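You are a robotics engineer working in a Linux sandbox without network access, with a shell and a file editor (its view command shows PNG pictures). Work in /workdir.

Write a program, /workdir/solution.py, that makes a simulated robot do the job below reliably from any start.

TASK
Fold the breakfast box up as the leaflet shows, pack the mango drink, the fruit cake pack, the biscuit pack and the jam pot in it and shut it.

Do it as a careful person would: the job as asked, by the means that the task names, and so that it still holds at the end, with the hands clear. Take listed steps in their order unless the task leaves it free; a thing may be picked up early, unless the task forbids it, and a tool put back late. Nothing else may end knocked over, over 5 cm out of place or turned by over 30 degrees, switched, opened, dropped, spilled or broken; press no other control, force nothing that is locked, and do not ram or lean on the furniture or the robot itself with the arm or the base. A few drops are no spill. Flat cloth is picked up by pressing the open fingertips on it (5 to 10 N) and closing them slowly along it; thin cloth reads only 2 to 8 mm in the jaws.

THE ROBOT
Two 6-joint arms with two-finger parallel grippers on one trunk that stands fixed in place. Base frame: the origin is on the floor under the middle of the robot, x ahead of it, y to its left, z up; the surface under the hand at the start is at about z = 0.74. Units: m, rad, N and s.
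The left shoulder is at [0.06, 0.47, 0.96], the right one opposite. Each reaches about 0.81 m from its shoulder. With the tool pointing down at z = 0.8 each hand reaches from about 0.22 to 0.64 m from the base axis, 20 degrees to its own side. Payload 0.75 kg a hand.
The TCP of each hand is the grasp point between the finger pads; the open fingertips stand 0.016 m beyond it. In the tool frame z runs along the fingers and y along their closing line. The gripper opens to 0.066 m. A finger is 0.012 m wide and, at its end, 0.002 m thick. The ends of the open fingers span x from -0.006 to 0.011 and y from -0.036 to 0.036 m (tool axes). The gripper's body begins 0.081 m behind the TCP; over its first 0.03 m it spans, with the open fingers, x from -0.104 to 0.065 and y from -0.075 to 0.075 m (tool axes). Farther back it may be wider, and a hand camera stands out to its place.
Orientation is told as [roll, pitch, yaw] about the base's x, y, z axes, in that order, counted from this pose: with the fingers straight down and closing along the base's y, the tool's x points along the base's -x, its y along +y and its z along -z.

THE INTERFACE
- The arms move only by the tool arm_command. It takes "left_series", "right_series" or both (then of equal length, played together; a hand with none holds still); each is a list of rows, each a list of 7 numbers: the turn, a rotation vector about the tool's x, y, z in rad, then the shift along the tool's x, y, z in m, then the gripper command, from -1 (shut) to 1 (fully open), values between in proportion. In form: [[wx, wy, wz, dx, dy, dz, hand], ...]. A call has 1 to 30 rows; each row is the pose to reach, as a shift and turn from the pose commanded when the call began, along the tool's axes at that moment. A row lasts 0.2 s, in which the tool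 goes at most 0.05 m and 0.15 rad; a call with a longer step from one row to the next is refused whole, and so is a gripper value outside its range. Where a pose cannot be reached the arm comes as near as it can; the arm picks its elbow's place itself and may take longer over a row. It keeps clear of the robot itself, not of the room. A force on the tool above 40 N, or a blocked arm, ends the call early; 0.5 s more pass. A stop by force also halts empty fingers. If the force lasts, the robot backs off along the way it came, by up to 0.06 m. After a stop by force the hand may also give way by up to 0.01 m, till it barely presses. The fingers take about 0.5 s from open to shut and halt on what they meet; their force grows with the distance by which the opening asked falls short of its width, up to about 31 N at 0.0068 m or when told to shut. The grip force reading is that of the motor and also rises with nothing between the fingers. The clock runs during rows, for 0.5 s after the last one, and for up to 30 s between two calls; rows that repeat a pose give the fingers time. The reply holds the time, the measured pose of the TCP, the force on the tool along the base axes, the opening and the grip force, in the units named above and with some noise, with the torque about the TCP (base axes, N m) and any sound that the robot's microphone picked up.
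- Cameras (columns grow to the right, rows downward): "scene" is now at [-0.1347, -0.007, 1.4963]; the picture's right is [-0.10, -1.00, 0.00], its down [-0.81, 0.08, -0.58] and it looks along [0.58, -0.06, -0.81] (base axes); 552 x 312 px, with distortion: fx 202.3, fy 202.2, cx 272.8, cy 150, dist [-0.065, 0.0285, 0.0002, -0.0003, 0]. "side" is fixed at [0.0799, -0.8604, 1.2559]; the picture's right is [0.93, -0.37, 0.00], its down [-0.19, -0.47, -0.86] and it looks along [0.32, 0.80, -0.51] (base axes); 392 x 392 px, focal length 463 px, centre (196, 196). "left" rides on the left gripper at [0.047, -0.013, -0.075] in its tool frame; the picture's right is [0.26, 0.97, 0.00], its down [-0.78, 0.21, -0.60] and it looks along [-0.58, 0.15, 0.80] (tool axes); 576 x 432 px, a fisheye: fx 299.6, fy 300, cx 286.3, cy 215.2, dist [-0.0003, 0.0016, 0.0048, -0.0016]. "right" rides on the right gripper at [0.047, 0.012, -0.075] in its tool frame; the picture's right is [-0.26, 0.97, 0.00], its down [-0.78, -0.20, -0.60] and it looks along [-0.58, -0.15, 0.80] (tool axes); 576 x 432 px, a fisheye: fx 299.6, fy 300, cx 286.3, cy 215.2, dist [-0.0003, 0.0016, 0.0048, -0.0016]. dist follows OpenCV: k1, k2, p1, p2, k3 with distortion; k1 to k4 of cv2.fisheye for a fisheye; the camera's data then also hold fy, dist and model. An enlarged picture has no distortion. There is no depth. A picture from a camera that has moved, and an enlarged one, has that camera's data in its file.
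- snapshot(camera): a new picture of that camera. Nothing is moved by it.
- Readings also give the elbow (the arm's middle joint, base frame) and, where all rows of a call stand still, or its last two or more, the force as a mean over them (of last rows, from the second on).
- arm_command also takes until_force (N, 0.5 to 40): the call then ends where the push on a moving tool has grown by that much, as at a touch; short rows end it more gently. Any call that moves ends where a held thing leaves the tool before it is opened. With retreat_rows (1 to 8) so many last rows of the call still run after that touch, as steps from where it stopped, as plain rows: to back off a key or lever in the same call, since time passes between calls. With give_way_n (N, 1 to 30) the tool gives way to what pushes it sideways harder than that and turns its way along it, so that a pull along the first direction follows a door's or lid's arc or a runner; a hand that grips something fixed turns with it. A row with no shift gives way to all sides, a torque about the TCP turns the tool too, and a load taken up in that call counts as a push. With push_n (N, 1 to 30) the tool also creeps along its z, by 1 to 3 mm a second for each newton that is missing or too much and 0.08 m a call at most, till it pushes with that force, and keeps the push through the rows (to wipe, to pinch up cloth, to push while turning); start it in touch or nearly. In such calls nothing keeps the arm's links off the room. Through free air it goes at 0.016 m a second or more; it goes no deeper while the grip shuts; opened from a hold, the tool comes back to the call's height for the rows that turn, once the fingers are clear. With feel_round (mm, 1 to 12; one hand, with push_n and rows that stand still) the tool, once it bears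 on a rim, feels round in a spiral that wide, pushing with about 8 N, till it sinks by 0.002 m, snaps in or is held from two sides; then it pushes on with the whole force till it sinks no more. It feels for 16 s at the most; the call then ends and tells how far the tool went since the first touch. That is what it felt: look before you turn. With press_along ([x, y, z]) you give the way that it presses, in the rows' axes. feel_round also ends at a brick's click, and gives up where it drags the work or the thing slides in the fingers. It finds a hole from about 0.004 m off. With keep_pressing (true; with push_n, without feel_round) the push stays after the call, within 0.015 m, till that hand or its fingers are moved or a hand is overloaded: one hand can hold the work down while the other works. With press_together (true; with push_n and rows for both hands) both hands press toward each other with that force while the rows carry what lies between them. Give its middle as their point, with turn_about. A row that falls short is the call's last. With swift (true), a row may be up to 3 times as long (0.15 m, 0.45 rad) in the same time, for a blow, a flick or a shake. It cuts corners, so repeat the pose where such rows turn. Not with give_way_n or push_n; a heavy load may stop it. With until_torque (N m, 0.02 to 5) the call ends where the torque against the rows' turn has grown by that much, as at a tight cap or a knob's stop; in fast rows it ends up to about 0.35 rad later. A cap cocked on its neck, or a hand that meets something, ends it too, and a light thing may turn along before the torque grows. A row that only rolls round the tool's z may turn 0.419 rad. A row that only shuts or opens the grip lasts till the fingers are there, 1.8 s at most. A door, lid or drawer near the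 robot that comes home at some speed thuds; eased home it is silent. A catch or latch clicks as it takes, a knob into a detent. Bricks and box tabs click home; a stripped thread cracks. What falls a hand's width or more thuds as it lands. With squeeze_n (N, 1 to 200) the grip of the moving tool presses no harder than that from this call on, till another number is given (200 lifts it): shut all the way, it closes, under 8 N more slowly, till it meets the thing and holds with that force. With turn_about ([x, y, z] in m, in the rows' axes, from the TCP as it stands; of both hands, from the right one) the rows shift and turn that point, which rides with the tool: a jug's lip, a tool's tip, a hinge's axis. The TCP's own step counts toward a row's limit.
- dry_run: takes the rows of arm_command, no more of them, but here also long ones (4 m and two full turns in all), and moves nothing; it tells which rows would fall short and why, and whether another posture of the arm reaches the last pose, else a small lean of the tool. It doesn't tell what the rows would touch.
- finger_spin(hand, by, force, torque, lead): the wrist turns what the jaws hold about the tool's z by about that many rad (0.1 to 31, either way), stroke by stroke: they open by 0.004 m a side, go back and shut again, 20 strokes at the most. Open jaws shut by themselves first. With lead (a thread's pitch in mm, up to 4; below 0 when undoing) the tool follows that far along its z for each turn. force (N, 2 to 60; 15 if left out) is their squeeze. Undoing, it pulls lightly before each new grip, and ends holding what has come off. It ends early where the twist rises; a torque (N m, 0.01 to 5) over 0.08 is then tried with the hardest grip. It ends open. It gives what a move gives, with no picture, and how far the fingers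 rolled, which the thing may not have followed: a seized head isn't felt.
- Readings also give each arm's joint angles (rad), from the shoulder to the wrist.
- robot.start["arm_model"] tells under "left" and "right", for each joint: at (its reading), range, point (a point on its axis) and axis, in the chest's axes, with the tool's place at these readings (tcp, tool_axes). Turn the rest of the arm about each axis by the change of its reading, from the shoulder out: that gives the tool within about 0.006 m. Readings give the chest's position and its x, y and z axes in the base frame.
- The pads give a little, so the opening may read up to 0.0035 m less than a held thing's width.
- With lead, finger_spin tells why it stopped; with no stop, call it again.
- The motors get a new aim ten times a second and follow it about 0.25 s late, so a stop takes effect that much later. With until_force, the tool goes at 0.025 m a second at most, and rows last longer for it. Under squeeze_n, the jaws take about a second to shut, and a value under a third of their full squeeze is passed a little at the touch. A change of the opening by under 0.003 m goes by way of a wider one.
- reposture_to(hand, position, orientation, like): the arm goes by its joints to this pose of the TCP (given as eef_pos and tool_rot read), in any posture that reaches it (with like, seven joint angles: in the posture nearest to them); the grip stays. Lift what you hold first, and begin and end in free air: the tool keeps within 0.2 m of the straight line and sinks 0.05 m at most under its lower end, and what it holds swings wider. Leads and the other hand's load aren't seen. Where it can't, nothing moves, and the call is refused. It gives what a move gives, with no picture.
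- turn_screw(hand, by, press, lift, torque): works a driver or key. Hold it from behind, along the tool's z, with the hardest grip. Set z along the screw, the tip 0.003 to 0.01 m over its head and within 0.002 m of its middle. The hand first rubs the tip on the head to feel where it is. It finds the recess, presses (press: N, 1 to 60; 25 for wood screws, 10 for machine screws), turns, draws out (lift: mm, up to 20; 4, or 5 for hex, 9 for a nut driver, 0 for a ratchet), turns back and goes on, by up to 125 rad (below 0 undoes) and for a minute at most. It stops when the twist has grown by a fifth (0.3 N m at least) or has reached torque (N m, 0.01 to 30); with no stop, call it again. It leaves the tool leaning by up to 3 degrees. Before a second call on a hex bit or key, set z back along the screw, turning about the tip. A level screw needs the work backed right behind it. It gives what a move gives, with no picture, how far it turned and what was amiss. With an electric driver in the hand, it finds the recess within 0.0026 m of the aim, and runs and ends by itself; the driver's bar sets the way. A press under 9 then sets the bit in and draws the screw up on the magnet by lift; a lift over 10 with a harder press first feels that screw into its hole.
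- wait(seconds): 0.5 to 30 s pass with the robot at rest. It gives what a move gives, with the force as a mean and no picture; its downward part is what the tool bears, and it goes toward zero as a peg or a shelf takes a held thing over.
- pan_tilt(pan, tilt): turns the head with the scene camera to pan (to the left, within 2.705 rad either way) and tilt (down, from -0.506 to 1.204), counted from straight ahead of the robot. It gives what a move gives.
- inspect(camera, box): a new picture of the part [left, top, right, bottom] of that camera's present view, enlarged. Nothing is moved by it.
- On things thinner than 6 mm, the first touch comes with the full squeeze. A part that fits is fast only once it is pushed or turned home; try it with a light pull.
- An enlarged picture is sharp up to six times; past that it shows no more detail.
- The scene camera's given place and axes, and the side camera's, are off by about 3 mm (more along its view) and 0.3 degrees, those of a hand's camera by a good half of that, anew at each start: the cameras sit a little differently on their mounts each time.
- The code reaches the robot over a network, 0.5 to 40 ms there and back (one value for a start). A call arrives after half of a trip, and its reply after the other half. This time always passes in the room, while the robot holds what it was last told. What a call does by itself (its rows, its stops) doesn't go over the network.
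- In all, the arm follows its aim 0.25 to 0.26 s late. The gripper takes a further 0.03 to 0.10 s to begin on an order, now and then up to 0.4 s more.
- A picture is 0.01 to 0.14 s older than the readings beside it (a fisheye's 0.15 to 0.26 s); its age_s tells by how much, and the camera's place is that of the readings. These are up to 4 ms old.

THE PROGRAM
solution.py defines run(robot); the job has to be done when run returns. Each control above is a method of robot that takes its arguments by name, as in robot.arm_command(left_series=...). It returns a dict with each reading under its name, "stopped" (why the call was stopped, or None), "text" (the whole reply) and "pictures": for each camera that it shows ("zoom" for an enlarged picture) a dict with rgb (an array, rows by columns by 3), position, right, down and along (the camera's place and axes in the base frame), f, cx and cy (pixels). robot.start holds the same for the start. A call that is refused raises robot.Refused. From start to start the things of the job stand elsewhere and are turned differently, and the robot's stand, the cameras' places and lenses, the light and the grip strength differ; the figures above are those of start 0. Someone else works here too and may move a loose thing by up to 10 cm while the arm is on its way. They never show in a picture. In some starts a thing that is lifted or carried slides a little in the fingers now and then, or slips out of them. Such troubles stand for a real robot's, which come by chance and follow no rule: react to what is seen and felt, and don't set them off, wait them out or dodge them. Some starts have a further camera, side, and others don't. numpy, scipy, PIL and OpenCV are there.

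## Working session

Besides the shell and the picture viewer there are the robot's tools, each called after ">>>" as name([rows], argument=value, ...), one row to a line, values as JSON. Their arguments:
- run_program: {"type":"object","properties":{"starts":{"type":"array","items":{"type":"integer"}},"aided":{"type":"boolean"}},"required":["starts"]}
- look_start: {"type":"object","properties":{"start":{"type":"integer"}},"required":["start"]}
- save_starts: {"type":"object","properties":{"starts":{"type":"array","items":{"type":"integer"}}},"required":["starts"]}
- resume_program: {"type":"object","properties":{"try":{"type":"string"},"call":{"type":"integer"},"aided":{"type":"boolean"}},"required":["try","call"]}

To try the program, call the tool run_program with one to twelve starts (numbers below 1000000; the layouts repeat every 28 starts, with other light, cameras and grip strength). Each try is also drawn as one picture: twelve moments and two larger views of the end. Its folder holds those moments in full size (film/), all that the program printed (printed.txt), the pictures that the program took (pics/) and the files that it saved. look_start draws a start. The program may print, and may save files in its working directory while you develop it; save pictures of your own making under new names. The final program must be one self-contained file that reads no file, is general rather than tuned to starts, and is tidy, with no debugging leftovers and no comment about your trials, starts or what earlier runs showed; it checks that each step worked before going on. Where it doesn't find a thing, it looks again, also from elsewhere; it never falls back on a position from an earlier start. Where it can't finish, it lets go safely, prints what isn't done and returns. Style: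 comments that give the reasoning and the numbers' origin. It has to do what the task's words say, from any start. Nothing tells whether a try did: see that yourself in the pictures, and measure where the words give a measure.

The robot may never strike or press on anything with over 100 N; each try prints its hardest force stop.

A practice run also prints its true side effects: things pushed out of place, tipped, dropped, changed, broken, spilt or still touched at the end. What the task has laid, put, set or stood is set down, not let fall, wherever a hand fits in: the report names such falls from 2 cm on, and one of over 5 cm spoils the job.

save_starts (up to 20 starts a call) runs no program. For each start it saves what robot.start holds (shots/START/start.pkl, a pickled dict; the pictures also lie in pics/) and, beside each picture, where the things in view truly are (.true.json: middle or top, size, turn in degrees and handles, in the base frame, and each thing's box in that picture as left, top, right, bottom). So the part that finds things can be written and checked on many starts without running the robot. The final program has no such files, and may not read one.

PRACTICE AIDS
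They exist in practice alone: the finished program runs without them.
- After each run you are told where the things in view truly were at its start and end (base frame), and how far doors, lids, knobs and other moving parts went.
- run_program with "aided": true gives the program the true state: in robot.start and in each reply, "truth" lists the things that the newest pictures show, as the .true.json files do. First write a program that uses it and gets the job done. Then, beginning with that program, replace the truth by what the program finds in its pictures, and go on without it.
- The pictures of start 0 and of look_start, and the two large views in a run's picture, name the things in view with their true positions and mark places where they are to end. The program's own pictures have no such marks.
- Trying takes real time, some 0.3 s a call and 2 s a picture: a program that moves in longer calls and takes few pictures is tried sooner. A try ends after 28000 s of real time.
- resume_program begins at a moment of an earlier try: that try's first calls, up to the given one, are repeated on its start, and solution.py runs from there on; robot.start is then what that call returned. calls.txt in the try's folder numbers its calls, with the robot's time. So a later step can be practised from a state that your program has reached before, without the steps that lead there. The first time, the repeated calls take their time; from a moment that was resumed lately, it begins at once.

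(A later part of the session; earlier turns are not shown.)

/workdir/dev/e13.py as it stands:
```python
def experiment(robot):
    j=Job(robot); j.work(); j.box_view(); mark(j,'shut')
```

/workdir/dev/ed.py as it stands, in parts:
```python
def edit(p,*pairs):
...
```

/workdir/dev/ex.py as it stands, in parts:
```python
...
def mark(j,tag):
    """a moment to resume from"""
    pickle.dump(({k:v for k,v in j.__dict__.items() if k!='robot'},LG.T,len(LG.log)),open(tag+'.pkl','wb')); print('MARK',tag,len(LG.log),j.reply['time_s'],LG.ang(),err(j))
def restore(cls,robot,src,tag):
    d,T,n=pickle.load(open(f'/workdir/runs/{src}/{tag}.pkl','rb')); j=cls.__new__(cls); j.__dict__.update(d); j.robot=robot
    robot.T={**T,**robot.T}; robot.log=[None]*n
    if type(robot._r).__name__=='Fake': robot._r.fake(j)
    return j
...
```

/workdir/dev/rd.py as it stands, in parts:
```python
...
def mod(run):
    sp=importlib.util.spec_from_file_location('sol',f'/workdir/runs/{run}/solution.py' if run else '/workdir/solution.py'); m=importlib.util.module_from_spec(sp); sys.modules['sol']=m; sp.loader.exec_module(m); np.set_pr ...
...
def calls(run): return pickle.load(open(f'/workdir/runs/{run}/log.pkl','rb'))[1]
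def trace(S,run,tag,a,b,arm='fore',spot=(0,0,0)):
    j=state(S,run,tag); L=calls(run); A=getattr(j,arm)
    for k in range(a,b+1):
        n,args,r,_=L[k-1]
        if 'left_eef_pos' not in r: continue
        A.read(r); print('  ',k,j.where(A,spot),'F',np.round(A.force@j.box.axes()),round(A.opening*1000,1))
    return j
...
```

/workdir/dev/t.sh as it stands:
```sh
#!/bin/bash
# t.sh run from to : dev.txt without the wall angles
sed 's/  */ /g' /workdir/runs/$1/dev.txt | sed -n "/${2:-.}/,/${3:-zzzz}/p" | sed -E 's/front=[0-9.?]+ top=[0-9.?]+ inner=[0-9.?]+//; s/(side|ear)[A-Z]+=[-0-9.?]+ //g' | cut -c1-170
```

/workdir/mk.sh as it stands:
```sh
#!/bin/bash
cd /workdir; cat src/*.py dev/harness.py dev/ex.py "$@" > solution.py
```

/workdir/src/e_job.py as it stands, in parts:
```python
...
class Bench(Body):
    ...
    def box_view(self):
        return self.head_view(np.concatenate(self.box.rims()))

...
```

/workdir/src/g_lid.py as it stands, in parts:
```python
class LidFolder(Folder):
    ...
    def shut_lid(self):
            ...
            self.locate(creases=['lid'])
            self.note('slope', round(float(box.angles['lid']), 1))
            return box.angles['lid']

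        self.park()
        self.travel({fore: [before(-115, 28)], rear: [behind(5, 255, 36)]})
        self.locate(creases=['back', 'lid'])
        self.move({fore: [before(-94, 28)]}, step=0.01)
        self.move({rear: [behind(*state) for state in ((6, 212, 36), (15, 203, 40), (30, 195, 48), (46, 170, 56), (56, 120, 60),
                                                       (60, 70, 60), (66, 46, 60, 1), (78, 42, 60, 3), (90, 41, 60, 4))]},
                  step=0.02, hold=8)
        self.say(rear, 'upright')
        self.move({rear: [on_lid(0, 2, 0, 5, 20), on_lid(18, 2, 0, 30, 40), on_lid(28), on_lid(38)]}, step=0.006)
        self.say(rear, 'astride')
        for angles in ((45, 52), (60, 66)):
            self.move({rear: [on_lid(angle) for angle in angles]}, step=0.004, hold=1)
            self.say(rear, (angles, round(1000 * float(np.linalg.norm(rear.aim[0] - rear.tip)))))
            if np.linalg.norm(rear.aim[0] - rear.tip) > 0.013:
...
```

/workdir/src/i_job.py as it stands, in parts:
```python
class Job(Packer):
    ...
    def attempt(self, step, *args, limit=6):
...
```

```bash
cd /workdir && cat src/a_motion.py src/e_job.py
```

```text
import re

import numpy as np
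import cv2
from scipy.optimize import least_squares
from scipy.spatial.transform import Rotation as Rot

DOWN = np.diag([-1.0, 1.0, -1.0])
UP = np.array([0.0, 0.0, 1.0])
JOINTS = [0, 1, 3, 4, 5, 6]
TIP = np.array([0.002, 0.0, 0.016])
UPPER, BEND, FORE, HAND = np.hypot(0.3, 0.05955), np.arctan2(0.05955, 0.3), 0.3, 0.2
Q_LOW = np.array([-2.9, -1.7, 0.5, -2.9, 0.25, -2.9])
Q_HIGH = np.array([2.9, 1.12, 2.95, 2.9, 2.08, 2.9])
STIFF = np.array([250.0, 265.0, 227.0, 78.0, 70.0, 10.0])


def unit(v):
    v = np.asarray(v, float)
    return v / np.linalg.norm(v)


def turn(axis, angle):
    x, y, z = axis
    k = np.array([[0, -z, y], [z, 0, -x], [-y, x, 0]], float)
    return np.eye(3) + np.sin(angle) * k + (1 - np.cos(angle)) * k @ k


def rotvec(R):
    return Rot.from_matrix(R).as_rotvec()


def rotmat(w):
    return Rot.from_rotvec(w).as_matrix()


def tilted(along):
    """The least turn that takes straight down to this direction."""
    axis = np.cross(-UP, unit(along))
    return rotmat(axis / np.sinc(np.arccos(np.clip(-unit(along)[2], -1, 1)) / np.pi))


class Failed(Exception):
    pass


class OutOfReach(Failed):
    pass


class Arm:
    def __init__(self, name, reply):
        self.name = name
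        self.side = 1 if name == 'left' else -1
        self.shoulder = np.array([0.06, 0.47 * self.side, 0.96])
        self.offset = np.zeros(6)
        self.read(reply)
        self.cmd = self.fk(self.q - np.eye(6)[1] * 0.012)
        self.aim_q = self.q.copy()
        self.slack = np.zeros(6)
        self.push = np.zeros(3)
        self.gap = 0.066
        self.aim = (self.p + self.R @ TIP, self.R)

    def read(self, reply):
        n = self.name
        self.q = self.ik(np.array(reply[n + '_eef_pos']),
                         Rot.from_euler('xyz', reply[n + '_tool_rot']).as_matrix() @ DOWN)
        self.p, self.R = self.fk(self.q + self.offset)
        self.force = np.array(reply[n + '_contact_force'])
        self.opening = reply[n + '_finger_gap']
        self.tip = self.p + self.R @ TIP

    def fk(self, q):
        s = -self.side
        A = turn(UP, s * q[0])
        reach = UPPER * np.sin(q[1] + BEND) + FORE * np.sin(q[1] + q[2])
        rise = UPPER * np.cos(q[1] + BEND) + FORE * np.cos(q[1] + q[2])
        R = A @ turn((0, 1, 0), q[1] + q[2]) @ turn(UP, s * q[3]) @ turn((0, 1, 0), q[4]) @ turn(UP, s * q[5])
        return self.shoulder + A @ [reach, 0, rise] + HAND * R[:, 2], R

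    def ik(self, p, R):
        s = -self.side
        w = p - HAND * R[:, 2] - self.shoulder
        heading, d = np.arctan2(w[1], w[0]), np.linalg.norm(w)
        elbow = np.arccos(np.clip((d * d - UPPER ** 2 - FORE ** 2) / (2 * UPPER * FORE), -1, 1))
        lean = np.arccos(w[2] / d) - np.arctan2(FORE * np.sin(elbow), UPPER + FORE * np.cos(elbow))
        W = (turn(UP, heading) @ turn((0, 1, 0), lean + elbow)).T @ R
        return np.array([s * heading, lean - BEND, elbow + BEND, s * np.arctan2(W[1, 2], W[0, 2]),
                         np.arccos(np.clip(W[2, 2], -1, 1)), s * np.arctan2(W[2, 1], -W[2, 0])])

    def jacobian(self, q):
        p, R = self.fk(q)
        moved = [self.fk(q + d) for d in np.eye(6) * 1e-6]
        return np.array([np.r_[p2 - p + (R2 - R) @ TIP, rotvec(R2 @ R.T)] for p2, R2 in moved]).T / 1e-6

    def lead(self, q):
        a, b = UPPER * np.sin(q[1] + BEND), FORE * np.sin(q[1] + q[2])
        sag = np.array([0, 68 * a + 52 * b - 5, 16 - 52 * a - 28 * b, 0, 34 * a + 11 * b - 9, 0])
        band = np.array([3, 9 + 26 * a + 20 * b, 7, 3, 4.5, 3])
        return (band * self.slack - sag) / 1000

    def halt(self, forget):
        """After a stop the robot aims at where the arm is."""
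        self.slack = np.zeros(6)
        self.cmd = self.fk(self.q + self.lead(self.q))
        if forget:
            self.aim, self.aim_q, self.push = (self.tip, self.R), self.q, np.zeros(3)

    def joints_for(self, tip, R):
        return self.ik(tip - R @ TIP, R) - self.offset

    def turning(self, start, end, shares):
        """Tool axes between two poses: the fingers swing the short way, and roll the way that the wrist can."""
        rolls = []
        for tip, R in (start, end):
            outward = tip - self.shoulder
            x, y, _ = tilted(R[:, 2]).T @ R[:, 0]
            bearing = np.arctan2(outward[1], outward[0])
            rolls.append(bearing + (np.arctan2(y, x) - bearing) % (2 * np.pi) - np.pi)
        return [tilted(start[1][:, 2] * (1 - u) + end[1][:, 2] * u) @ turn(UP, rolls[0] * (1 - u) + rolls[1] * u) @ DOWN
                for u in shares]

    def margin(self, tip, R):
        q = self.joints_for(tip, R)
        return min((q - Q_LOW).min(), (Q_HIGH - q).min())


class Body:
    clicks = 0

    def __init__(self, robot):
        self.robot = robot
        self.reply = robot.start
        self.arms = [Arm(n, robot.start) for n in ('left', 'right')]
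        self.left, self.right = self.arms
        self.astray = True

    def call(self, name, **args):
        try:
            self.reply = getattr(self.robot, name)(**args)
        except self.robot.Refused as refusal:
            for arm in self.arms:
                arm.halt(forget=True)
            self.astray = name != 'reposture_to'
            raise Failed(f'the robot refuses: {refusal}') from None
        self.clicks += str(self.reply.get('heard')).count('click')
        for arm in self.arms:
            arm.read(self.reply)
        return self.reply

    def reset(self):
        """Rows count from the robot's last command, which it does not tell; a move by the joints fixes it exactly."""
        for arm in self.arms:
            p, R = arm.cmd
            self.call('reposture_to', hand=arm.name, position=p.tolist(), like=np.insert(arm.ik(p, R), 2, 0).tolist(),
                      orientation=Rot.from_matrix(R @ DOWN).as_euler('xyz').tolist())
        self.astray = False

    def move(self, paths, step=0.035, swing=0.11, hold=0, carrying=False, **options):
        """paths: {arm: [(tip, R, gap[, push]), ...]}"""
        rows = {arm: [] for arm in paths}
        last = {arm: (*arm.aim, arm.gap, arm.push) for arm in paths}
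        for k in range(max(map(len, paths.values()))):
            goal = {arm: (*path[min(k, len(path) - 1)], np.zeros(3))[:4] for arm, path in paths.items()}
            n = 1
            for arm, (p, R, _, push) in goal.items():
                p0, R0, _, push0 = last[arm]
                ramp = np.linalg.norm(push - push0) / 10
                n = max(n, np.linalg.norm(p - p0) / step + ramp, np.linalg.norm(rotvec(R0.T @ R)) / swing + ramp)
            n = int(np.ceil(n - 1e-6))
            for arm, (p, R, gap, push) in goal.items():
                p0, R0, _, push0 = last[arm]
                w = rotvec(R0.T @ R)
                rows[arm] += [(p0 + (p - p0) * u, R0 @ rotmat(w * u), gap, push0 + (push - push0) * u)
                              for u in np.arange(1, n + 1) / n]
            last = goal
        for arm in rows:
            rows[arm] += rows[arm][-1:] * hold
            for p, R, *_ in rows[arm]:
                if arm.margin(p, R) < 0:
                    raise Failed(f'the {arm.name} hand cannot reach {p.round(3)} {arm.joints_for(p, R)}')
        orders = []
        for row in zip(*rows.values()):
            orders.append({arm: (*arm.cmd, arm.gap) for arm in self.arms})
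            for arm, (tip, R, gap, push) in zip(rows, row):
                q = arm.joints_for(tip, R)
                arm.slack = np.clip(arm.slack + (q - arm.aim_q) / 0.001, -1, 1)
                arm.aim, arm.aim_q, arm.gap, arm.push = (tip, R), q, gap, push
                orders[-1][arm] = *arm.fk(q + arm.lead(q) + arm.jacobian(q)[:3].T @ push / STIFF), gap
        moving = list(rows)
        while orders:
            done = self.send(moving, orders, options)
            stopped = self.reply['stopped'] or next((key for key in self.reply if 'out of reach' in key), None)
            if stopped:
                moving, self.astray = self.arms, True
                harmless = 'left the tool' in stopped and not carrying
                for arm in self.arms:
                    arm.halt(forget=not harmless)
                if not harmless:
                    raise (OutOfReach if 'out of reach' in stopped else Failed)(stopped.split(';')[0])
                row = re.search(r'row (\d+)', stopped)
                done = done[:int(row.group(1))] if row else done
                orders = orders[min(done[-1], len(orders) - 1):]
            else:
                orders = orders[done[-1] + 1:]
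        return self.reply

    def send(self, arms, orders, options):
        """Plays as many of the orders as fit one call; returns which order each of its rows belongs to."""
        series, belongs = {arm: [] for arm in arms}, []
        origin = {arm: arm.cmd for arm in arms}
        for k, order in enumerate(orders):
            steps = {arm: (order[arm][0] - arm.cmd[0], rotvec(arm.cmd[1].T @ order[arm][1])) for arm in arms}
            n = 1 + int(max(max(np.linalg.norm(shift) / 0.048, np.linalg.norm(w) / 0.135) for shift, w in steps.values()))
            if belongs and len(belongs) + n > 20:
                break
            belongs += [k] * n
            for arm, (shift, w) in steps.items():
                (p0, R0), (p, R), grip = origin[arm], arm.cmd, float(np.clip(order[arm][2] / 0.033 - 1, -1, 1))
                series[arm] += [[*rotvec(R0.T @ R @ rotmat(w * u)).tolist(), *(R0.T @ (p + shift * u - p0)).tolist(), grip]
                                for u in np.arange(1, n + 1) / n]
                arm.cmd = order[arm][:2]
        self.call('arm_command', **{arm.name + '_series': rows for arm, rows in series.items()}, **options)
        return belongs


def hand(heading, lean_x=0.0, lean_y=0.0):
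    """Tool axes: fingers down, the camera's side toward heading, the wrist leant toward x and y (all in degrees)."""
    c, s = np.cos(np.radians(heading)), np.sin(np.radians(heading))
    return rotmat(np.radians([-lean_y, lean_x, 0])) @ np.array([[c, s, 0], [s, -c, 0], [0, 0, -1]])


OPEN = 66.0
SCENE_SPREAD = [0.003, 0.003, 0.005, 0.005, 0.005, 0.005]
MOUNT_SPREAD = [0.0017, 0.0017, 0.0025, 0.003, 0.003, 0.003]
JOINT_SPREAD = [0.012, 0.008, 0.012, 0.025, 0.03, 0.05]
PLAY_SPREAD = [0.0006, 0.0006, 0.0006, 0.002, 0.002, 0.002]


def loose(values, spreads):
    return [(values, k, spread) for k, spread in enumerate(spreads)]


class Bench(Body):
    def __init__(self, robot):
        super().__init__(robot)
        self.box = Box()
        self.items = breakfast()
        self.mounts = {name: np.zeros(6) for name in ('scene', 'left', 'right')}
        self.scene = None
        self.tries = 0
        self.fore, self.rear = self.arms

    def free(self, arm, x, y, z, heading=180, lean_x=0, lean_y=0, gap=OPEN):
        """A waypoint in the base frame, given for the left arm and mirrored for the right one."""
        s = arm.side
        return np.array([x, y * s, z]), hand(heading * s, lean_x, lean_y * s), gap / 1000

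    def at(self, mm, R, gap=0.0, spot=(0, 0, 0), push=(0, 0, 0)):
        """A waypoint in the box's frame for a spot of the hand (tool axes, from between the fingertips)."""
        B = self.box.axes()
        return self.box.point(mm - R @ spot), B @ R * [1, self.box.mirror, 1], gap / 1000, B @ push

    def where(self, arm, spot=(0, 0, 0)):
        return self.box.local(arm.tip + arm.R @ np.multiply(spot, [1, self.box.mirror, 1]) / 1000)

    def above(self, arm, waypoint, z):
        """The waypoint raised to z mm over the table, or as near to that as the arm gets."""
        tip, R, gap = waypoint[:3]
        rises = np.arange(TABLE + z / 1000 - tip[2], 0, -0.005)
        return tip + next((rise for rise in rises if arm.margin(tip + rise * UP, R) > 0), 0) * UP, R, gap

    def raised(self, arm, z):
        return self.above(arm, (*arm.aim, arm.gap), z)

    def travel(self, goals, height=90):
        """Up, across and down to each hand's first waypoint, then on through its others."""
        paths = {}
        for arm, path in goals.items():
            start, (end, R, gap) = self.raised(arm, height), self.above(arm, path[0], height)
            q0, q1 = arm.joints_for(*start[:2]), arm.joints_for(end, R)
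            across = [(start[0] + (end - start[0]) * u, arm.fk(q0 + (q1 - q0) * u + arm.offset)[1], gap)
                      for u in (0.25, 0.5, 0.75, 1)]
            paths[arm] = [start] + across + path
        self.move(paths)

    def headroom(self):
        return max(90, (np.concatenate(self.box.rims())[:, 2].max() - TABLE) * 1000 + 30)

    def parked(self, arm):
        return [self.free(arm, 0.36, 0.45, 0.93)]

    def park(self):
        self.travel({arm: self.parked(arm) for arm in self.arms}, height=self.headroom())
        if self.astray:
            self.reset()

    def hand_view(self, arm):
        return View(self.robot.snapshot(camera=arm.name)['pictures'][arm.name], self.mounts[arm.name], arm)

    def head_view(self, points):
        uv = self.scene.project(points)
        limit = np.array(self.scene.shape[::-1]) - 1.0
        frame = np.r_[np.clip(uv.min(0) - 8, 0, limit - 20), np.clip(uv.max(0) + 8, 20, limit)]
        return View(self.robot.inspect(camera='scene', box=frame.tolist())['pictures']['zoom'], self.mounts['scene'])

    def box_view(self):
        return self.head_view(np.concatenate(self.box.rims()))

    def look_around(self):
        self.scene = View(self.robot.snapshot(camera='scene')['pictures']['scene'], self.mounts['scene'])
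        return self.scene

    def box_unknowns(self):
        return loose(self.box.pose, (0.03, 0.03, 0.15))

    def find_box(self):
        """Searches the whole table, and again with the head turned if the box does not show."""
        for pan in (0.0, 0.35, -0.35):
            self.call('pan_tilt', pan=pan, tilt=0.95)
            self.call('wait', seconds=0.5)
            self.box.pose[:2] = 0.4, 0
            if search_box(self.box, self.look_around(), np.radians(np.arange(0, 360, 6))) > 0.5:
                fit(self.box, [self.scene], self.box_unknowns(), (6, 4, 3))
                return
        raise Failed('the box is not to be seen')

    def calibrate(self):
        self.park()
        self.find_box()
        views = [self.box_view()]
        for pose in ((0.47, 0.25, 0.87, 110, 15, 0), (0.42, 0.17, 0.85, 90, 0, 20), (0.34, 0.19, 0.86, 100, -8, -12),
                     (0.33, 0.14, 0.85, 175, -12, 5), (0.43, 0.15, 0.87, 235, 5, 12)):
            self.move({arm: [self.free(arm, *pose)] for arm in self.arms}, hold=2)
            views += [self.hand_view(arm) for arm in self.arms]
        views.append(self.box_view())
        unknowns = self.box_unknowns() + loose(self.mounts['scene'], SCENE_SPREAD)
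        for arm in self.arms:
            unknowns += loose(arm.offset, JOINT_SPREAD) + loose(self.mounts[arm.name], MOUNT_SPREAD)
        for view in views[1:-1]:
            unknowns += loose(view.play, PLAY_SPREAD)
        count, error = fit(self.box, views, unknowns, (45, 45, 30, 20, 12, 8, 6, 5, 5))
        self.note('calibrated', (count, round(error, 2)))
        for arm in self.arms:
            arm.read(self.reply)
            p, R = arm.fk(arm.aim_q + arm.offset)
            arm.aim = p + R @ TIP, R
        if count < 900 or error > 0.4:
            raise Failed('the cameras do not agree on where the blank lies')
        self.box.mirror = -1 if np.cos(self.box.pose[2]) > 0 else 1
        self.fore, self.rear = self.arms[::self.box.mirror]

    def locate(self, *arms, creases=()):
        views = [self.box_view()] + [self.hand_view(arm) for arm in arms]
        unknowns = self.box_unknowns()
        fit(self.box, views[:1], unknowns, (20, 12, 8))
        unknowns += [(self.box.angles, name, 15.0) for name in creases]
        if arms:
            unknowns += loose(views[0].play, [0.002] * 2 + [0.001] * 3 + [0.01])
        count, _ = fit(self.box, views, unknowns, (20, 12, 8, 5, 5))
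        self.note('located', (count, round(float(views[0].bare(self.box)), 3)))
        if count < 30 or views[0].bare(self.box) > 0.08:
            raise Failed('the box is not where it was')
        return views

    def confirm(self, views, complaint, **otherwise):
        """Fails if there is card where the box would have it only with the other angles."""
        card, area = sum(view.doubt(self.box, otherwise) for view in views)
        self.note('doubt', (otherwise, round(card), round(area)))
        if card > 0.2 * area + 30:
            self.box.angles.update(otherwise)
            raise Failed(complaint)
```

```bash
cd /workdir && cat dev/harness.py dev/ex.py dev/rd.py; dev/t.sh 058_start7 "MARK stow22" | head -30; ls runs/058_start7 runs/058_start7/film; tail -30 runs/058_start7/calls.txt | cut -c1-160
```

```text
# ---- development harness ----
import pickle, traceback, os
np.set_printoptions(precision=4, suppress=True, linewidth=220)
TRUE={'front':'front wall','top':'wall top','inner':'inner wall','back':'back wall','lid':'lid','flap':'lid flap','sideR':'right side','sideL':'left side','earBR':'right back ear','earBL':'left back ear','earFR':'right front ear','earFL':'left front ear','wingR':'right lid wing','wingL':'left lid wing'}
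class Logged:
    def __init__(s,robot):
        s._r=robot; s.first=s.start=robot.start; s.Refused=robot.Refused; s.log=[]; s.T={}; s.seen=set(); s.note(robot.start); s.keys=None; s.only=None; s.extra=None
    def note(s,r):
        if r.get('truth'):
            s.seen={t['name'] for t in r['truth']}
            for t in r['truth']: s.T[t['name']]=t
            b='breakfast box back wall'
            if b not in s.seen and {'breakfast box lid','breakfast box'}<=s.seen:
                B=s.T['breakfast box']; d=np.subtract(s.T['breakfast box lid']['pivot'],B['centre']); s.T[b]=dict(now=round(float(np.degrees(np.arctan2(d[2],np.hypot(*d[:2])-.0915)))))
    def ang(s,*names): return ' '.join(f"{n}={s.T['breakfast box '+TRUE[n]]['now']}"+('' if 'breakfast box '+TRUE[n] in s.seen else '?') for n in (names or s.only or TRUE) if 'breakfast box '+TRUE[n] in s.T and (names or abs(s.T['breakfast box '+TRUE[n]]['now'])>0.9))
    def box(s): t=s.T['breakfast box']; return t['centre'],t['yaw'],t['tilt']
    def __getattr__(s,n):
        if n.startswith('__'): raise AttributeError(n)
        f=getattr(s._r,n)
        def g(**a):
            r=f(**a); s.note(r); s.log.append((n,a,r,s.extra() if s.extra else None))
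            odd={k:v for k,v in r.items() if k not in s.start and 'joints allow' not in k and 'mean force' not in k and k not in('truth','stops so far')}
            if (odd or r.get('stopped')) and n not in('inspect','snapshot','dry_run'): print('   !!',len(s.log),(r.get('stopped') or '').split(';')[0][11:],{k:v for k,v in odd.items() if 'stopped' not in k} or '')
            return r
        return g
def run(robot):
    global LG
    import sys
    import types
    m=sys.modules['sol']=types.ModuleType('sol')
    for k,v in list(globals().items()):
        if isinstance(v,(type,types.FunctionType)) and getattr(v,'__module__','')==Arm.__init__.__module__: v.__module__='sol'; setattr(m,k,v)
    keep=sys.stdout; sys.stdout=open('dev.txt','w',buffering=1)
    LG=Logged(robot)
    try: experiment(LG)
    except Exception: print(*[f"{f.name}:{f.lineno}" for f in traceback.extract_tb(sys.exc_info()[2])[1:]],"Error",repr(sys.exc_info()[1]))
    finally:
        sys.stdout=keep
        pickle.dump((LG.first,LG.log),open('log.pkl','wb'))


def true_pose(truth):
    T={t['name']:t for t in truth}; b=T['breakfast box']; A=[0j]; Bp=[complex(*b['centre'][:2])]
    for k,c in (('front',-91.5j),('back',91.5j),('sideR',96.5),('sideL',-96.5)):
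        if 'breakfast box '+TRUE[k] in T: A.append(c); Bp.append(complex(*T['breakfast box '+TRUE[k]]['pivot'][:2]))
    if all(abs(T.get('breakfast box '+n,{'now':9})['now'])<2 for n in('lid','back wall')):
        for k,c in (('lid',142.7j),('flap',315.6j),('wingR',92+229.4j),('wingL',-92+229.4j)):
            if 'breakfast box '+TRUE[k] in T: A.append(c); Bp.append(complex(*T['breakfast box '+TRUE[k]]['pivot'][:2]))
    A=np.array(A)/1000; Bp=np.array(Bp)
    z=np.sum((Bp-Bp.mean())*np.conj(A-A.mean()))+.003*np.exp(1j*np.radians(b['yaw'])); z/=abs(z); c=Bp.mean()-z*A.mean()
    return c.real,c.imag,float(np.angle(z))
def err(j):
    if 'breakfast box' not in LG.T: return ''
    d=j.box.pose-true_pose([LG.T[n] for n in LG.seen|{'breakfast box'}]); d[2]=(d[2]+np.pi)%(2*np.pi)-np.pi
    return 'err'+str(np.round(d*[1000,1000,57.3],1))+(f" tilt {LG.box()[2]}" if LG.box()[2] else '')
def show(j,arm=None,tag='',spot=(0,0,0)):
    print(tag,len(LG.log),j.reply['time_s'],*((arm.name[0],np.round(j.where(arm,spot),1),'F',np.round(arm.force@j.box.axes()),round(arm.opening*1000,1)) if arm else ()),LG.ang(),err(j))
def mark(j,tag):
    """a moment to resume from"""
    pickle.dump(({k:v for k,v in j.__dict__.items() if k!='robot'},LG.T,len(LG.log)),open(tag+'.pkl','wb')); print('MARK',tag,len(LG.log),j.reply['time_s'],LG.ang(),err(j))
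def restore(cls,robot,src,tag):
    d,T,n=pickle.load(open(f'/workdir/runs/{src}/{tag}.pkl','rb')); j=cls.__new__(cls); j.__dict__.update(d); j.robot=robot
    robot.T={**T,**robot.T}; robot.log=[None]*n
    if type(robot._r).__name__=='Fake': robot._r.fake(j)
    return j
def say(s,arm=None,tag='',spot=(0,0,0)):
    show(s,arm,tag,spot)
    if type(LG._r).__name__!='Fake': pickle.dump(({k:v for k,v in s.__dict__.items() if k!='robot'},LG.T,len(LG.log)),open(f'{len(LG.log)}.pkl','wb'))
Bench.say=say
def note(s,what,found):
    if isinstance(what,str): return print('  ',what,found)
    if not found: return print('   see',what.name,'nothing')
    c,p,size=found[0]; t=LG.T.get(what.name)
    print('   see',what.name[:5],round(c,1),np.round(np.multiply(p,[1000,1000,57.3])),'' if size==what.shapes[0][0] else size,*(['err',np.round((np.subtract(p[:2],t['centre'][:2]))*1000),round((np.degrees(p[2])-t['yaw']+90)%180-90),'tilt',t.get('tilt')] if t and what.name in LG.seen else []))
Bench.note=note
Bench.mark=mark
def peek(s,tag,*arms):
    s.box_view(); [s.hand_view(a) for a in arms]; mark(s,'peek_'+tag.replace(' ','_'))
Bench.peek=peek
"""helpers to read a run: j=state(run,tag); log=calls(run)"""
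import sys,pickle,numpy as np,importlib.util
np.set_printoptions(precision=1,suppress=True,linewidth=200)
def mod(run):
    sp=importlib.util.spec_from_file_location('sol',f'/workdir/runs/{run}/solution.py' if run else '/workdir/solution.py'); m=importlib.util.module_from_spec(sp); sys.modules['sol']=m; sp.loader.exec_module(m); np.set_printoptions(precision=1); return m
def state(S,run,tag):
    d,T,n=pickle.load(open(f'/workdir/runs/{run}/{tag}.pkl','rb')); j=S.Job.__new__(S.Job); j.__dict__.update(d); return j
def calls(run): return pickle.load(open(f'/workdir/runs/{run}/log.pkl','rb'))[1]
def trace(S,run,tag,a,b,arm='fore',spot=(0,0,0)):
    j=state(S,run,tag); L=calls(run); A=getattr(j,arm)
    for k in range(a,b+1):
        n,args,r,_=L[k-1]
        if 'left_eef_pos' not in r: continue
        A.read(r); print('  ',k,j.where(A,spot),'F',np.round(A.force@j.box.axes()),round(A.opening*1000,1))
    return j
def view(S,j,L,k):
    """the picture of call k as a View"""
    n,args,r,_=L[k-1]; (cam,pic),=r['pictures'].items(); arm=getattr(j,cam,None) if cam in('left','right') else None
    if arm: arm.read(next(e[2] for e in L[k-1::-1] if 'left_eef_pos' in e[2]))
    return S.View(pic,j.mounts[cam if arm else 'scene'],arm)
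def draw(S,j,v,h=400):
    import cv2
    im=np.ascontiguousarray(np.asarray(v.picture['rgb'])[...,::-1])
    for rim in j.box.rims()[1::2]: cv2.polylines(im,[np.round(np.clip(v.project(rim),-3000,3000)*16).astype(np.int32)],True,(0,0,255),1,cv2.LINE_AA,4)
    for p in v.edges(j.box,8)[1]: cv2.circle(im,tuple(np.round(p).astype(int)),2,(0,200,0),-1)
    return cv2.resize(im,(int(im.shape[1]*h/im.shape[0]),h))
def save(ims):
    import cv2; cv2.imwrite('/workdir/pics/g.png',np.hstack(ims))
MARK stow22 334 586.9  back=22.6 lid=-1.4? flap=59.5? wingR=89.9? wingL=88.3? err[ 6.2 2.3 -0.2]
 located (218, 0.029)
 !! 339 row 18 (right hand): the force on the tool passed its limit at 40 N (the readings are from after the stop) 
Trying again: stopped in row 18 (right hand): the force on the tool passed its limit at 40 N (the readings are from after the stop).
 located (132, 0.051)
 !! 351 row 18 (right hand): the force on the tool passed its limit at 43 N (the readings are from after the stop) 
Trying again: stopped in row 18 (right hand): the force on the tool passed its limit at 43 N (the readings are from after the stop).
 located (152, 0.032)
 !! 363 row 18 (right hand): the force on the tool passed its limit at 42 N (the readings are from after the stop) 
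Trying again: stopped in row 18 (right hand): the force on the tool passed its limit at 42 N (the readings are from after the stop).
 located (196, 0.028)
 !! 375 row 18 (right hand): the force on the tool passed its limit at 43 N (the readings are from after the stop) 
Trying again: stopped in row 18 (right hand): the force on the tool passed its limit at 43 N (the readings are from after the stop).
 located (210, 0.029)
 !! 387 row 18 (right hand): the force on the tool passed its limit at 40 N (the readings are from after the stop) 
Trying again: stopped in row 18 (right hand): the force on the tool passed its limit at 40 N (the readings are from after the stop).
 located (217, 0.027)
 !! 399 row 19 (right hand): the force on the tool passed its limit at 40 N (the readings are from after the stop) 
experiment:1556 work:1454 attempt:1434 shut_lid:1131 move:201 Error Failed('stopped in row 19 (right hand): the force on the tool passed its limit at 40 N (the readings a
runs/058_start7:
106.pkl
110.pkl
134.pkl
136.pkl
137.pkl
138.pkl
143.pkl
151.pkl
162.pkl
166.pkl
172.pkl
178.pkl
180.pkl
181.pkl
182.pkl
186.pkl
188.pkl
189.pkl
193.pkl
194.pkl
195.pkl
196.pkl
199.pkl
200.pkl
204.pkl
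211.pkl
216.pkl
218.pkl
225.pkl
228.pkl
236.pkl
239.pkl
247.pkl
249.pkl
270.pkl
274.pkl
288.pkl
293.pkl
308.pkl
312.pkl
326.pkl
330.pkl
36.pkl
39.pkl
48.pkl
52.pkl
77.pkl
79.pkl
80.pkl
81.pkl
86.pkl
95.pkl
calibrate1.pkl
calls.txt
dev.txt
film
film.png
fold_ears10.pkl
fold_ears8.pkl
fold_flap16.pkl
fold_front11.pkl
fold_side7.pkl
fold_side9.pkl
fold_wing14.pkl
fold_wing15.pkl
log.pkl
pics
printed.txt
raise_lid13.pkl
roll_front12.pkl
set_aside3.pkl
set_aside4.pkl
set_aside5.pkl
set_aside6.pkl
set_out17.pkl
solution.py
stow19.pkl
stow20.pkl
stow21.pkl
stow22.pkl
take_stock18.pkl
take_stock2.pkl

runs/058_start7/film:
00_0s.png
01_30s.png
02_81s.png
03_106s.png
04_158s.png
05_231s.png
06_328s.png
07_465s.png
08_524s.png
09_563s.png
10_652s.png
11_704s.png
370 651.8 s snapshot
371 653.9 s arm_command
372 657.5 s arm_command
373 657.5 s inspect
374 658.8 s arm_command
375 662.9 s arm_command
376 664.9 s arm_command
377 668.7 s arm_command
378 669.5 s reposture_to
379 670.2 s reposture_to
380 671.3 s pan_tilt
381 672.3 s wait
382 672.3 s snapshot
383 674.6 s arm_command
384 678.3 s arm_command
385 678.3 s inspect
386 679.6 s arm_command
387 683.8 s arm_command
388 685.8 s arm_command
389 689.4 s arm_command
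390 690.1 s reposture_to
391 690.9 s reposture_to
392 691.9 s pan_tilt
393 693.0 s wait
394 693.0 s snapshot
395 695.2 s arm_command
396 698.2 s arm_command
397 698.2 s inspect
398 699.5 s arm_command
399 703.7 s arm_command
```

```bash
cd /workdir && cat > /tmp/a.py <<'E'
import sys; sys.path.insert(0,'dev')
from rd import *
run='058_start7'
S=mod(run); j=trace(S,run,'stow22',335,341,'rear')
L=calls(run)
for k in range(335,342):
    n,a,r,_=L[k-1]
    T={t['name']:t for t in r.get('truth') or []}
    print(k,n,len(a.get('right_series',[])),list(r['pictures']), {x[14:]:T[x]['now'] for x in T if 'now' in T[x] and ('lid' in x or 'back wall' in x)})
print(L[338][2]['text'][:1500])
E
python3 /tmp/a.py; ls runs/058_start7/pics | tail -20; cat src/b_box.py src/i_job.py src/j_run.py
```

```text
   335 [ 38.9 469.2 192.7] F [-1. -1. -1.] 66.0
   336 [  1.9 346.7  20.3] F [5. 1. 2.] 0.0
   338 [  0.3 346.6  19.1] F [ 3. -0.  3.] 0.0
   339 [-18.7 151.3  93.9] F [-3.  2. -1.] 0.0
   340 [-15.6 189.5 119.7] F [-5. -2. -5.] 20.1
   341 [ 34.7 470.6 198.1] F [-6. -1.  0.] 66.0
335 arm_command 20 [] {'lid flap': 59.5, 'right lid wing': 89.9, 'lid': -1.4, 'left lid wing': 88.3, 'back wall': 22.6}
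336 arm_command 15 [] {'lid flap': 59.5, 'lid': -1.4, 'right lid wing': 89.9}
337 inspect 0 ['zoom'] {'lid flap': 59.5, 'lid': -1.4, 'right lid wing': 89.9}
338 arm_command 0 [] {'lid flap': 59.5, 'lid': -1.4, 'left lid wing': 88.3}
339 arm_command 20 [] {'lid': -36.0, 'lid flap': 74.6, 'left lid wing': 88.3, 'right lid wing': 89.9, 'back wall': 79.8}
340 arm_command 6 [] {'lid': -10.7, 'lid flap': 59.6, 'left lid wing': 88.3, 'right lid wing': 89.9, 'back wall': 61.0}
341 arm_command 17 [] {'lid flap': 59.2, 'right lid wing': 89.9, 'lid': -22.2, 'left lid wing': 88.3, 'back wall': 21.2}
time_s: 600.9
left_eef_pos: [0.3981, 0.1328, 0.7737]
left_tool_rot: [-0.686, 0.0, -0.009]
left_contact_force: [1.2, 3.9, 0.8]
left_torque: [0.09, -0.01, -0.03]
left_finger_gap: 0.0
left_finger_force: 19.8
left_joint angles: [0.555, 0.616, 0.0, 1.892, 1.23, 0.613, -0.496]
left_elbow: [0.249, 0.353, 1.1699]
right_eef_pos: [0.4156, -0.1489, 0.8486]
right_tool_rot: [1.115, 0.037, -0.059]
right_contact_force: [3.3, -1.6, -0.6]
right_torque: [-0.05, -0.07, -0.17]
right_finger_gap: 0.0
right_finger_force: 0.0
right_joint angles: [0.386, 0.55, 0.0, 1.997, 1.644, 0.962, -0.859]
right_elbow: [0.252, -0.392, 1.185]
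right joints allow a turn about the tool's z of: [3.84, -2.094]
chest position: [-0.0, 0.0003, 0.9599]
chest axes: [[1.0, 0.0002, 0.0001], [-0.0002, 1.0, 0.0], [-0.0001, 0.0, 1.0]]
head pan, tilt: [0.0, 0.948]
stops so far: 1, the hardest at 40 N
stopped in row 18 (right hand): the force on the tool passed its limit at 40 N (the readings are from after the stop); the commanded pose is now the measured one
388_scene.json
388_scene.png
391_zoom.json
391_zoom.png
400_scene.json
400_scene.png
403_zoom.json
403_zoom.png
412_scene.json
412_scene.png
415_zoom.json
415_zoom.png
424_scene.json
424_scene.png
427_zoom.json
427_zoom.png
436_scene.json
436_scene.png
439_zoom.json
439_zoom.png


TABLE = 0.74
CARD = 3.0


def whole(half):
    return half + [(-x, y) for x, y in half[::-1]]


def mirrored(outline, sx, sy=1):
    return [(sx * x, sy * y) for x, y in outline]


# name: parent, a point of the crease, the way from the crease to the free edge, outline
PANELS = {
    'base': (None, (0, 0), (0, 1), whole([(96.5, -91.5), (96.5, 91.5)])),
    'front': ('base', (0, -91.5), (0, -1), whole([(96.5, -142.5), (96.5, -91.5)])),
    'top': ('front', (0, -142.5), (0, -1), whole([(92.5, -149.5), (92.5, -142.5)])),
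    'inner': ('top', (0, -149.5), (0, -1),
              whole([(35, -197), (37, -199.7), (69, -199.7), (71, -197), (90, -197), (92.5, -149.5)])),
    'back': ('base', (0, 91.5), (0, 1), whole([(96.5, 91.5), (96.5, 142.7)])),
    'lid': ('back', (0, 142.7), (0, 1), whole([(92, 142.7), (92, 315.6)])),
    'flap': ('lid', (0, 315.6), (0, 1), whole([(86, 315.6), (75, 356)])),
}
EAR = [(98.5, 88), (145, 88), (145, 127), (134, 146), (98.5, 146)]
WING = [(92, 148), (99, 150), (108, 155.5), (117, 165), (134, 194), (134, 290), (92, 306)]
SIDES = {'near': 1, 'far': -1}
for _name, _s in SIDES.items():
    PANELS[_name + ' side'] = ('base', (96.5 * _s, 0), (_s, 0),
                               mirrored([(96.5, -88), (146.5, -88), (146.5, 88), (96.5, 88)], _s))
    PANELS[_name + ' back ear'] = (_name + ' side', (0, 88), (0, 1), mirrored(EAR, _s))
    PANELS[_name + ' front ear'] = (_name + ' side', (0, -88), (0, -1), mirrored(EAR, _s, -1))
    PANELS[_name + ' wing'] = ('lid', (92 * _s, 0), (_s, 0), mirrored(WING, _s))


def dotted(outline, pitch=7.0):
    """The corners of an outline and points between them; also which are no corners."""
    points, plain = [], []
    for a, b in zip(outline, outline[1:] + outline[:1]):
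        n = int(np.hypot(b[0] - a[0], b[1] - a[1]) / pitch) + 1
        points += list(np.linspace(a, b, n, endpoint=False))
        plain += [False] + [True] * (n - 1)
    return np.array(points), np.array(plain)


RIMS = {name: dotted(panel[3]) for name, panel in PANELS.items()}


class Box:
    def __init__(self):
        self.pose = np.zeros(3)
        self.angles = dict.fromkeys(PANELS, 0.0)
        self.mirror = 1

    def axes(self):
        return turn(UP, self.pose[2]) * [self.mirror, 1, 1]

    def point(self, mm, pose=None):
        x, y, yaw = self.pose if pose is None else pose
        return np.multiply(mm, [self.mirror, 1, 1]) @ turn(UP, yaw).T / 1000 + [x, y, TABLE]

    def local(self, point):
        return (np.asarray(point) - [*self.pose[:2], TABLE]) @ self.axes() * 1000

    def folded(self, name, mm, **angles):
        """Where a point of the flat blank is with the creases as they are, or as given."""
        p = np.asarray(mm, float)
        while name != 'base':
            parent, (x, y), (u, v), _ = PANELS[name]
            crease = np.array([x, y, CARD / 2])
            p = (p - crease) @ turn((v, -u, 0), np.radians(angles.get(name, self.angles[name]))).T + crease
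            name = parent
        return p

    def underside(self, name, spot, **angles):
        """A spot on the face of a panel that lay on the table, and the way into the card there."""
        point, above = self.folded(name, [(*spot, 0), (*spot, 1)], **angles)
        return point, above - point

    def rims(self, **angles):
        """The outline of each face of each panel, in the base frame."""
        return [self.point(self.folded(name, np.c_[points, np.full(len(points), z)], **angles))
                for name, (points, _) in RIMS.items() for z in (0, CARD)]


class Job(Packer):
    done = 0

    def in_the_way(self, item):
        """Whether the sliding blank or the folding hands would meet this item."""
        box, outline = self.box, item.outline()[:, :2]
        x, y = (outline * [1, box.mirror]).T
        rim = box.local(np.concatenate(box.rims()[::2]))[::3]
        swept = np.concatenate([box.point(rim, pose) for pose in np.linspace(box.pose, self.place(*PLACES['far']), 6)])
        return (((x < 0.56) & (-0.375 < y) & (y < 0.295)).any()
                or np.linalg.norm(swept[:, None, :2] - outline, axis=2).min() < 0.025)

    def lay_bys(self, item):
        """Free places beside the work, on the item's own side, the nearest first."""
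        side = np.sign(item.pose[1])
        ys = np.arange(0.37 if side == self.box.mirror else 0.43, 0.53, 0.03)

        def merit(pose):
            room = min(np.linalg.norm(self.obstacles(item)[:, :2] - pose[:2], axis=1).min(), 0.085)
            return room - 0.05 * np.linalg.norm(pose[:2] - item.pose[:2])

        poses = [np.array([x, side * y, 0]) for x in np.arange(0.4, 0.57, 0.04) for y in ys]
        return sorted(poses, key=merit, reverse=True)[:2]

    def set_aside(self, item):
        if self.tries:
            self.survey(self.items)
        if self.in_the_way(item):
            self.convey(item, self.lay_bys(item))

    def let_go(self):
        """Stops pushing, opens the fingers a little, draws them out along themselves and parks the hands."""
        paths = {}
        for arm in self.arms:
            tip, R, gap = arm.tip, arm.aim[1], min(arm.opening + 0.02, OPEN / 1000)
            paths[arm] = [(tip, R, arm.gap), (tip, R, gap), (tip, R, gap), (tip - 0.04 * R[:, 2], R, gap)]
        self.move(paths, step=0.015, squeeze_n=200)
        self.park()

    def attempt(self, step, *args, limit=6):
        for self.tries in range(limit):
            try:
                if self.tries:
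                    self.let_go()
                    self.find_box()
                return step(*args)
            except Failed as failure:
                if self.tries == limit - 1:
                    raise
                print(f'Trying again: {failure}.')

    def steps(self):
        """The job in the leaflet's order: what each step achieves, its method and its arguments."""
        steps = [('finding the blank', self.calibrate), ('finding the food', self.take_stock)]
        steps += [('making room', self.set_aside, item) for item in self.items]
        for side in ('far', 'near'):
            steps += [('folding the sides', self.fold_side, side), ('folding the ears', self.fold_ears, side)]
        steps += [('folding the front', self.fold_front), ('locking the front', self.roll_front),
                  ('raising the lid', self.raise_lid), *(('folding the wings', self.fold_wing, side) for side in SIDES),
                  ('folding the flap', self.fold_flap), ('packing', self.set_out), ('packing', self.take_stock)]
        steps += [(f'packing the {item.name}', self.stow, item) for item in self.items]
        return steps + [('shutting the lid', self.shut_lid)]

    def work(self):
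        for _, step, *args in self.steps()[self.done:]:
            self.attempt(step, *args)
            self.done += 1
            self.mark(f'{step.__name__}{self.done}')

    def give_up(self, failure):
        left = dict.fromkeys(step[0] for step in self.steps()[self.done:])
        print(f'Giving up: {failure}. Not done: {", ".join(left)}.')
        try:
            self.let_go()
        except Failed as stop:
            print(f'The hands are not parked: {stop}.')


def run(robot):
    job = Job(robot)
    try:
        job.work()
    except Failed as failure:
        job.give_up(failure)
    else:
        print('The box is folded, packed and shut.')
```

```bash
cd /workdir && cat dev/ed.py && python3 - <<'E'
import sys; sys.path.insert(0,'dev')
from ed import edit
edit('src/g_lid.py',("""((6, 212, 36), (15, 203, 40), (30, 195, 48), (46, 170, 56), (56, 120, 60),
                                                       (60, 70, 60), (66, 46, 60, 1), (78, 42, 60, 3), (90, 41, 60, 4))]},""",
"""((6, 212, 36), (15, 203, 36), (28, 198, 38), (42, 192, 44), (56, 185, 52),
                                                       (70, 172, 60), (78, 150, 60), (80, 48, 60), (90, 41, 60, 4))]},"""))
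E
cat > dev/e14.py <<'E'
def experiment(robot):
    import glob
    t=robot.start['time_s']
    for d in sorted(glob.glob('/workdir/runs/058_start*')):
        for line in open(d+'/dev.txt'):
            w=line.split()
            if w[:2]==['MARK','stow22'] and abs(float(w[3])-t)<0.25: src=os.path.basename(d)
    print(src)
    j=restore(Job,robot,src,'stow22'); j.attempt(j.shut_lid,limit=2); j.box_view(); mark(j,'shut')
E
./mk.sh dev/e13.py && CL=6 python3 dev/fake.py 7 >/dev/null; tail -22 /tmp/fake_start7/dev.txt | cut -c1-150; ./mk.sh dev/e14.py; grep "MARK stow22" runs/058_start*/dev.txt | cut -c1-70
```

```text
def edit(p,*pairs):
    p='/workdir/'+p; s=open(p).read()
    for a,b in pairs:
        if isinstance(a,tuple):
            i=s.index(a[0]); k=s.index(a[1],i) if a[1] else len(s); s=s[:i]+b+s[k:]
        else:
            assert a in s,(p,a); s=s.replace(a,b)
    open(p,'w').write(s)
   !! 307  {'heard': 'click'}
flap in 307 512.8 r [  0.  -72.3  95. ] F [-0. -0.  0.] 0.0  err[-67.  -90.1 174.6]
   !! 308  {'heard': 'click'}
entered 308 514.9 r [  0.  -80.3  57.4] F [-0. -0.  0.] 0.0  err[-67.  -90.1 174.6]
   located (999, 0.0)
   slope 79.0
   !! 310  {'heard': 'click'}
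left 310 516.2 r [  -0.  -101.5  113.7] F [-0. -0.  0.] 0.0  err[-67.  -90.1 174.6]
   !! 311  {'heard': 'click'}
down 311 519.3 r [  0. -62.  54.] F [-0. -0.  0.] 0.0  err[-67.  -90.1 174.6]
   !! 312  {'heard': 'click'}
   !! 313  {'heard': 'click'}
   !! 314  {'heard': 'click'}
   !! 315  {'heard': 'click'}
   located (999, 0.0)
   doubt ({'lid': 50, 'back': 50}, 0, 0)
   doubt ({'lid': 75}, 0, 0)
   doubt ({'flap': 10}, 0, 0)
   doubt ({'near wing': 30}, 0, 0)
   doubt ({'far wing': 30}, 0, 0)
MARK shut_lid23 318 527.6  err[-67.  -90.1 174.6]
MARK shut 319 527.6  err[-67.  -90.1 174.6]
runs/058_start1/dev.txt:MARK stow22 346 605.1 front=89.6 top=78.6 inne
runs/058_start14/dev.txt:MARK stow22 329 574.8 front=89.6 top=78.3 inn
runs/058_start16/dev.txt:MARK stow22 332 580.8 front=89.6 top=79.4 inn
runs/058_start17/dev.txt:MARK stow22 352 614.5 front=89.5 top=79.3 inn
runs/058_start18/dev.txt:MARK stow22 320 569.5 front=89.6 top=77.9 inn
runs/058_start19/dev.txt:MARK stow22 365 628.7 front=89.5 top=79.7 inn
runs/058_start20/dev.txt:MARK stow22 365 625.2 front=89.6 top=78.7 inn
runs/058_start23/dev.txt:MARK stow22 357 618.4 front=89.6 top=78.4 inn
runs/058_start24/dev.txt:MARK stow22 332 574.7 front=89.6 top=78.2 inn
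runs/058_start25/dev.txt:MARK stow22 323 566.4 front=89.5 top=80.1 inn
runs/058_start6/dev.txt:MARK stow22 320 564.3 front=89.5 top=81.2 inne
runs/058_start7/dev.txt:MARK stow22 334 586.9 front=89.5 top=79.8 inne
```

>>> resume_program(try="058_start7", call=334, aided=true)

```text
start 7: the program ran to its end; ended at 636 s after 25 calls; force stops 0; side effects: none; picture: runs/059_start7/film.png
truly, at the start (base frame, m): breakfast box middle [0.462, 0.07, 0.741], turned -175.0 degrees; mango drink middle [0.319, 0.318, 0.756], turned 78.0 degrees; breakfast box inside top [0.462, 0.068, 0.743], turned -175.0 degrees; fruit cake pack middle [0.329, 0.442, 0.756], turned -48.0 degrees; biscuit pack middle [0.327, -0.371, 0.753], turned -134.0 degrees; jam pot middle [0.445, -0.479, 0.757], turned 174.0 degrees; breakfast box inner wall middle [0.446, 0.244, 0.741], turned to -0.0 degrees (shut 90.0, open 0.0); breakfast box wall top middle [0.448, 0.215, 0.741], turned to -0.0 degrees (shut 90.0, open 0.0); breakfast box front wall middle [0.451, 0.187, 0.741], turned to -0.0 degrees (shut 90.0, open 0.0); breakfast box right lid wing middle [0.373, -0.172, 0.741], turned to 0.0 degrees (shut 90.0, open 0.0); breakfast box right back ear middle [0.352, -0.058, 0.741], turned to 0.0 degrees (shut 90.0, open 0.0); breakfast box right front ear middle [0.329, 0.175, 0.741], turned to -0.0 degrees (shut 90.0, open 0.0); breakfast box left front ear middle [0.572, 0.198, 0.741], turned to -0.0 degrees (shut 90.0, open 0.0); breakfast box lid middle [0.484, -0.158, 0.741], turned to 0.0 degrees (shut 90.0, open 0.0); breakfast box back wall middle [0.473, -0.047, 0.741], turned to -0.0 degrees (shut 90.0, open 0.0); breakfast box right side middle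 [0.341, 0.058, 0.741], turned to 0.0 degrees (shut 90.0, open 0.0)
truly, at the end (base frame, m): breakfast box middle [0.391, 0.024, 0.741], turned -180.0 degrees; mango drink middle [0.429, 0.048, 0.759], turned 90.0 degrees; breakfast box inside top [0.391, 0.022, 0.743], turned -180.0 degrees; fruit cake pack middle [0.351, 0.047, 0.759], turned -89.0 degrees; biscuit pack middle [0.348, -0.026, 0.756], turned 0.0 degrees; jam pot middle [0.432, -0.035, 0.76], turned 46.0 degrees; breakfast box wall top middle [0.39, 0.113, 0.793], turned to 79.8 degrees (shut 90.0, open 0.0); breakfast box front wall middle [0.39, 0.116, 0.767], turned to 89.5 degrees (shut 90.0, open 0.0); breakfast box back wall middle [0.391, -0.068, 0.767], turned to 89.4 degrees (shut 90.0, open 0.0); breakfast box inner wall middle [0.39, 0.109, 0.769], turned to 99.3 degrees (shut 90.0, open 0.0); breakfast box lid flap middle [0.39, 0.105, 0.765], turned to 87.3 degrees (shut 90.0, open 0.0); breakfast box left front ear middle [0.457, 0.113, 0.767], turned to 89.6 degrees (shut 90.0, open 0.0); breakfast box right front ear middle [0.323, 0.112, 0.767], turned to 89.6 degrees (shut 90.0, open 0.0); breakfast box right back ear middle [0.323, -0.065, 0.767], turned to 89.6 degrees (shut 90.0, open 0.0); breakfast box left back ear middle [0.459, -0.063, 0.767], turned to 92.1 degrees (shut 90.0, open 0.0); breakfast box lid middle [0.391, 0.019, 0.789], turned to 92.8 degrees (shut 90.0, open 0.0)
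truly, parts that move: breakfast box inner wall turns from 90 (shut) to 0 (open) degrees: -0 at the start, -0 to 110.9 on the way, 99.3 at the end; breakfast box wall top turns from 90 (shut) to 0 (open) degrees: -0 at the start, -0.6 to 97 on the way, 79.8 at the end; breakfast box front wall turns from 90 (shut) to 0 (open) degrees: -0 at the start, -0.1 to 90.5 on the way, 89.5 at the end; breakfast box right lid wing turns from 90 (shut) to 0 (open) degrees: 0 at the start, 0 to 153.8 on the way, 89.9 at the end; breakfast box right back ear turns from 90 (shut) to 0 (open) degrees: 0 at the start, -2.4 to 159.2 on the way, 89.6 at the end; breakfast box right front ear turns from 90 (shut) to 0 (open) degrees: -0 at the start, -2.4 to 154.1 on the way, 89.6 at the end; breakfast box left front ear turns from 90 (shut) to 0 (open) degrees: -0 at the start, -0.6 to 146 on the way, 89.6 at the end; breakfast box lid turns from 90 (shut) to 0 (open) degrees: 0 at the start, -2.6 to 92.8 on the way, 92.8 at the end
```

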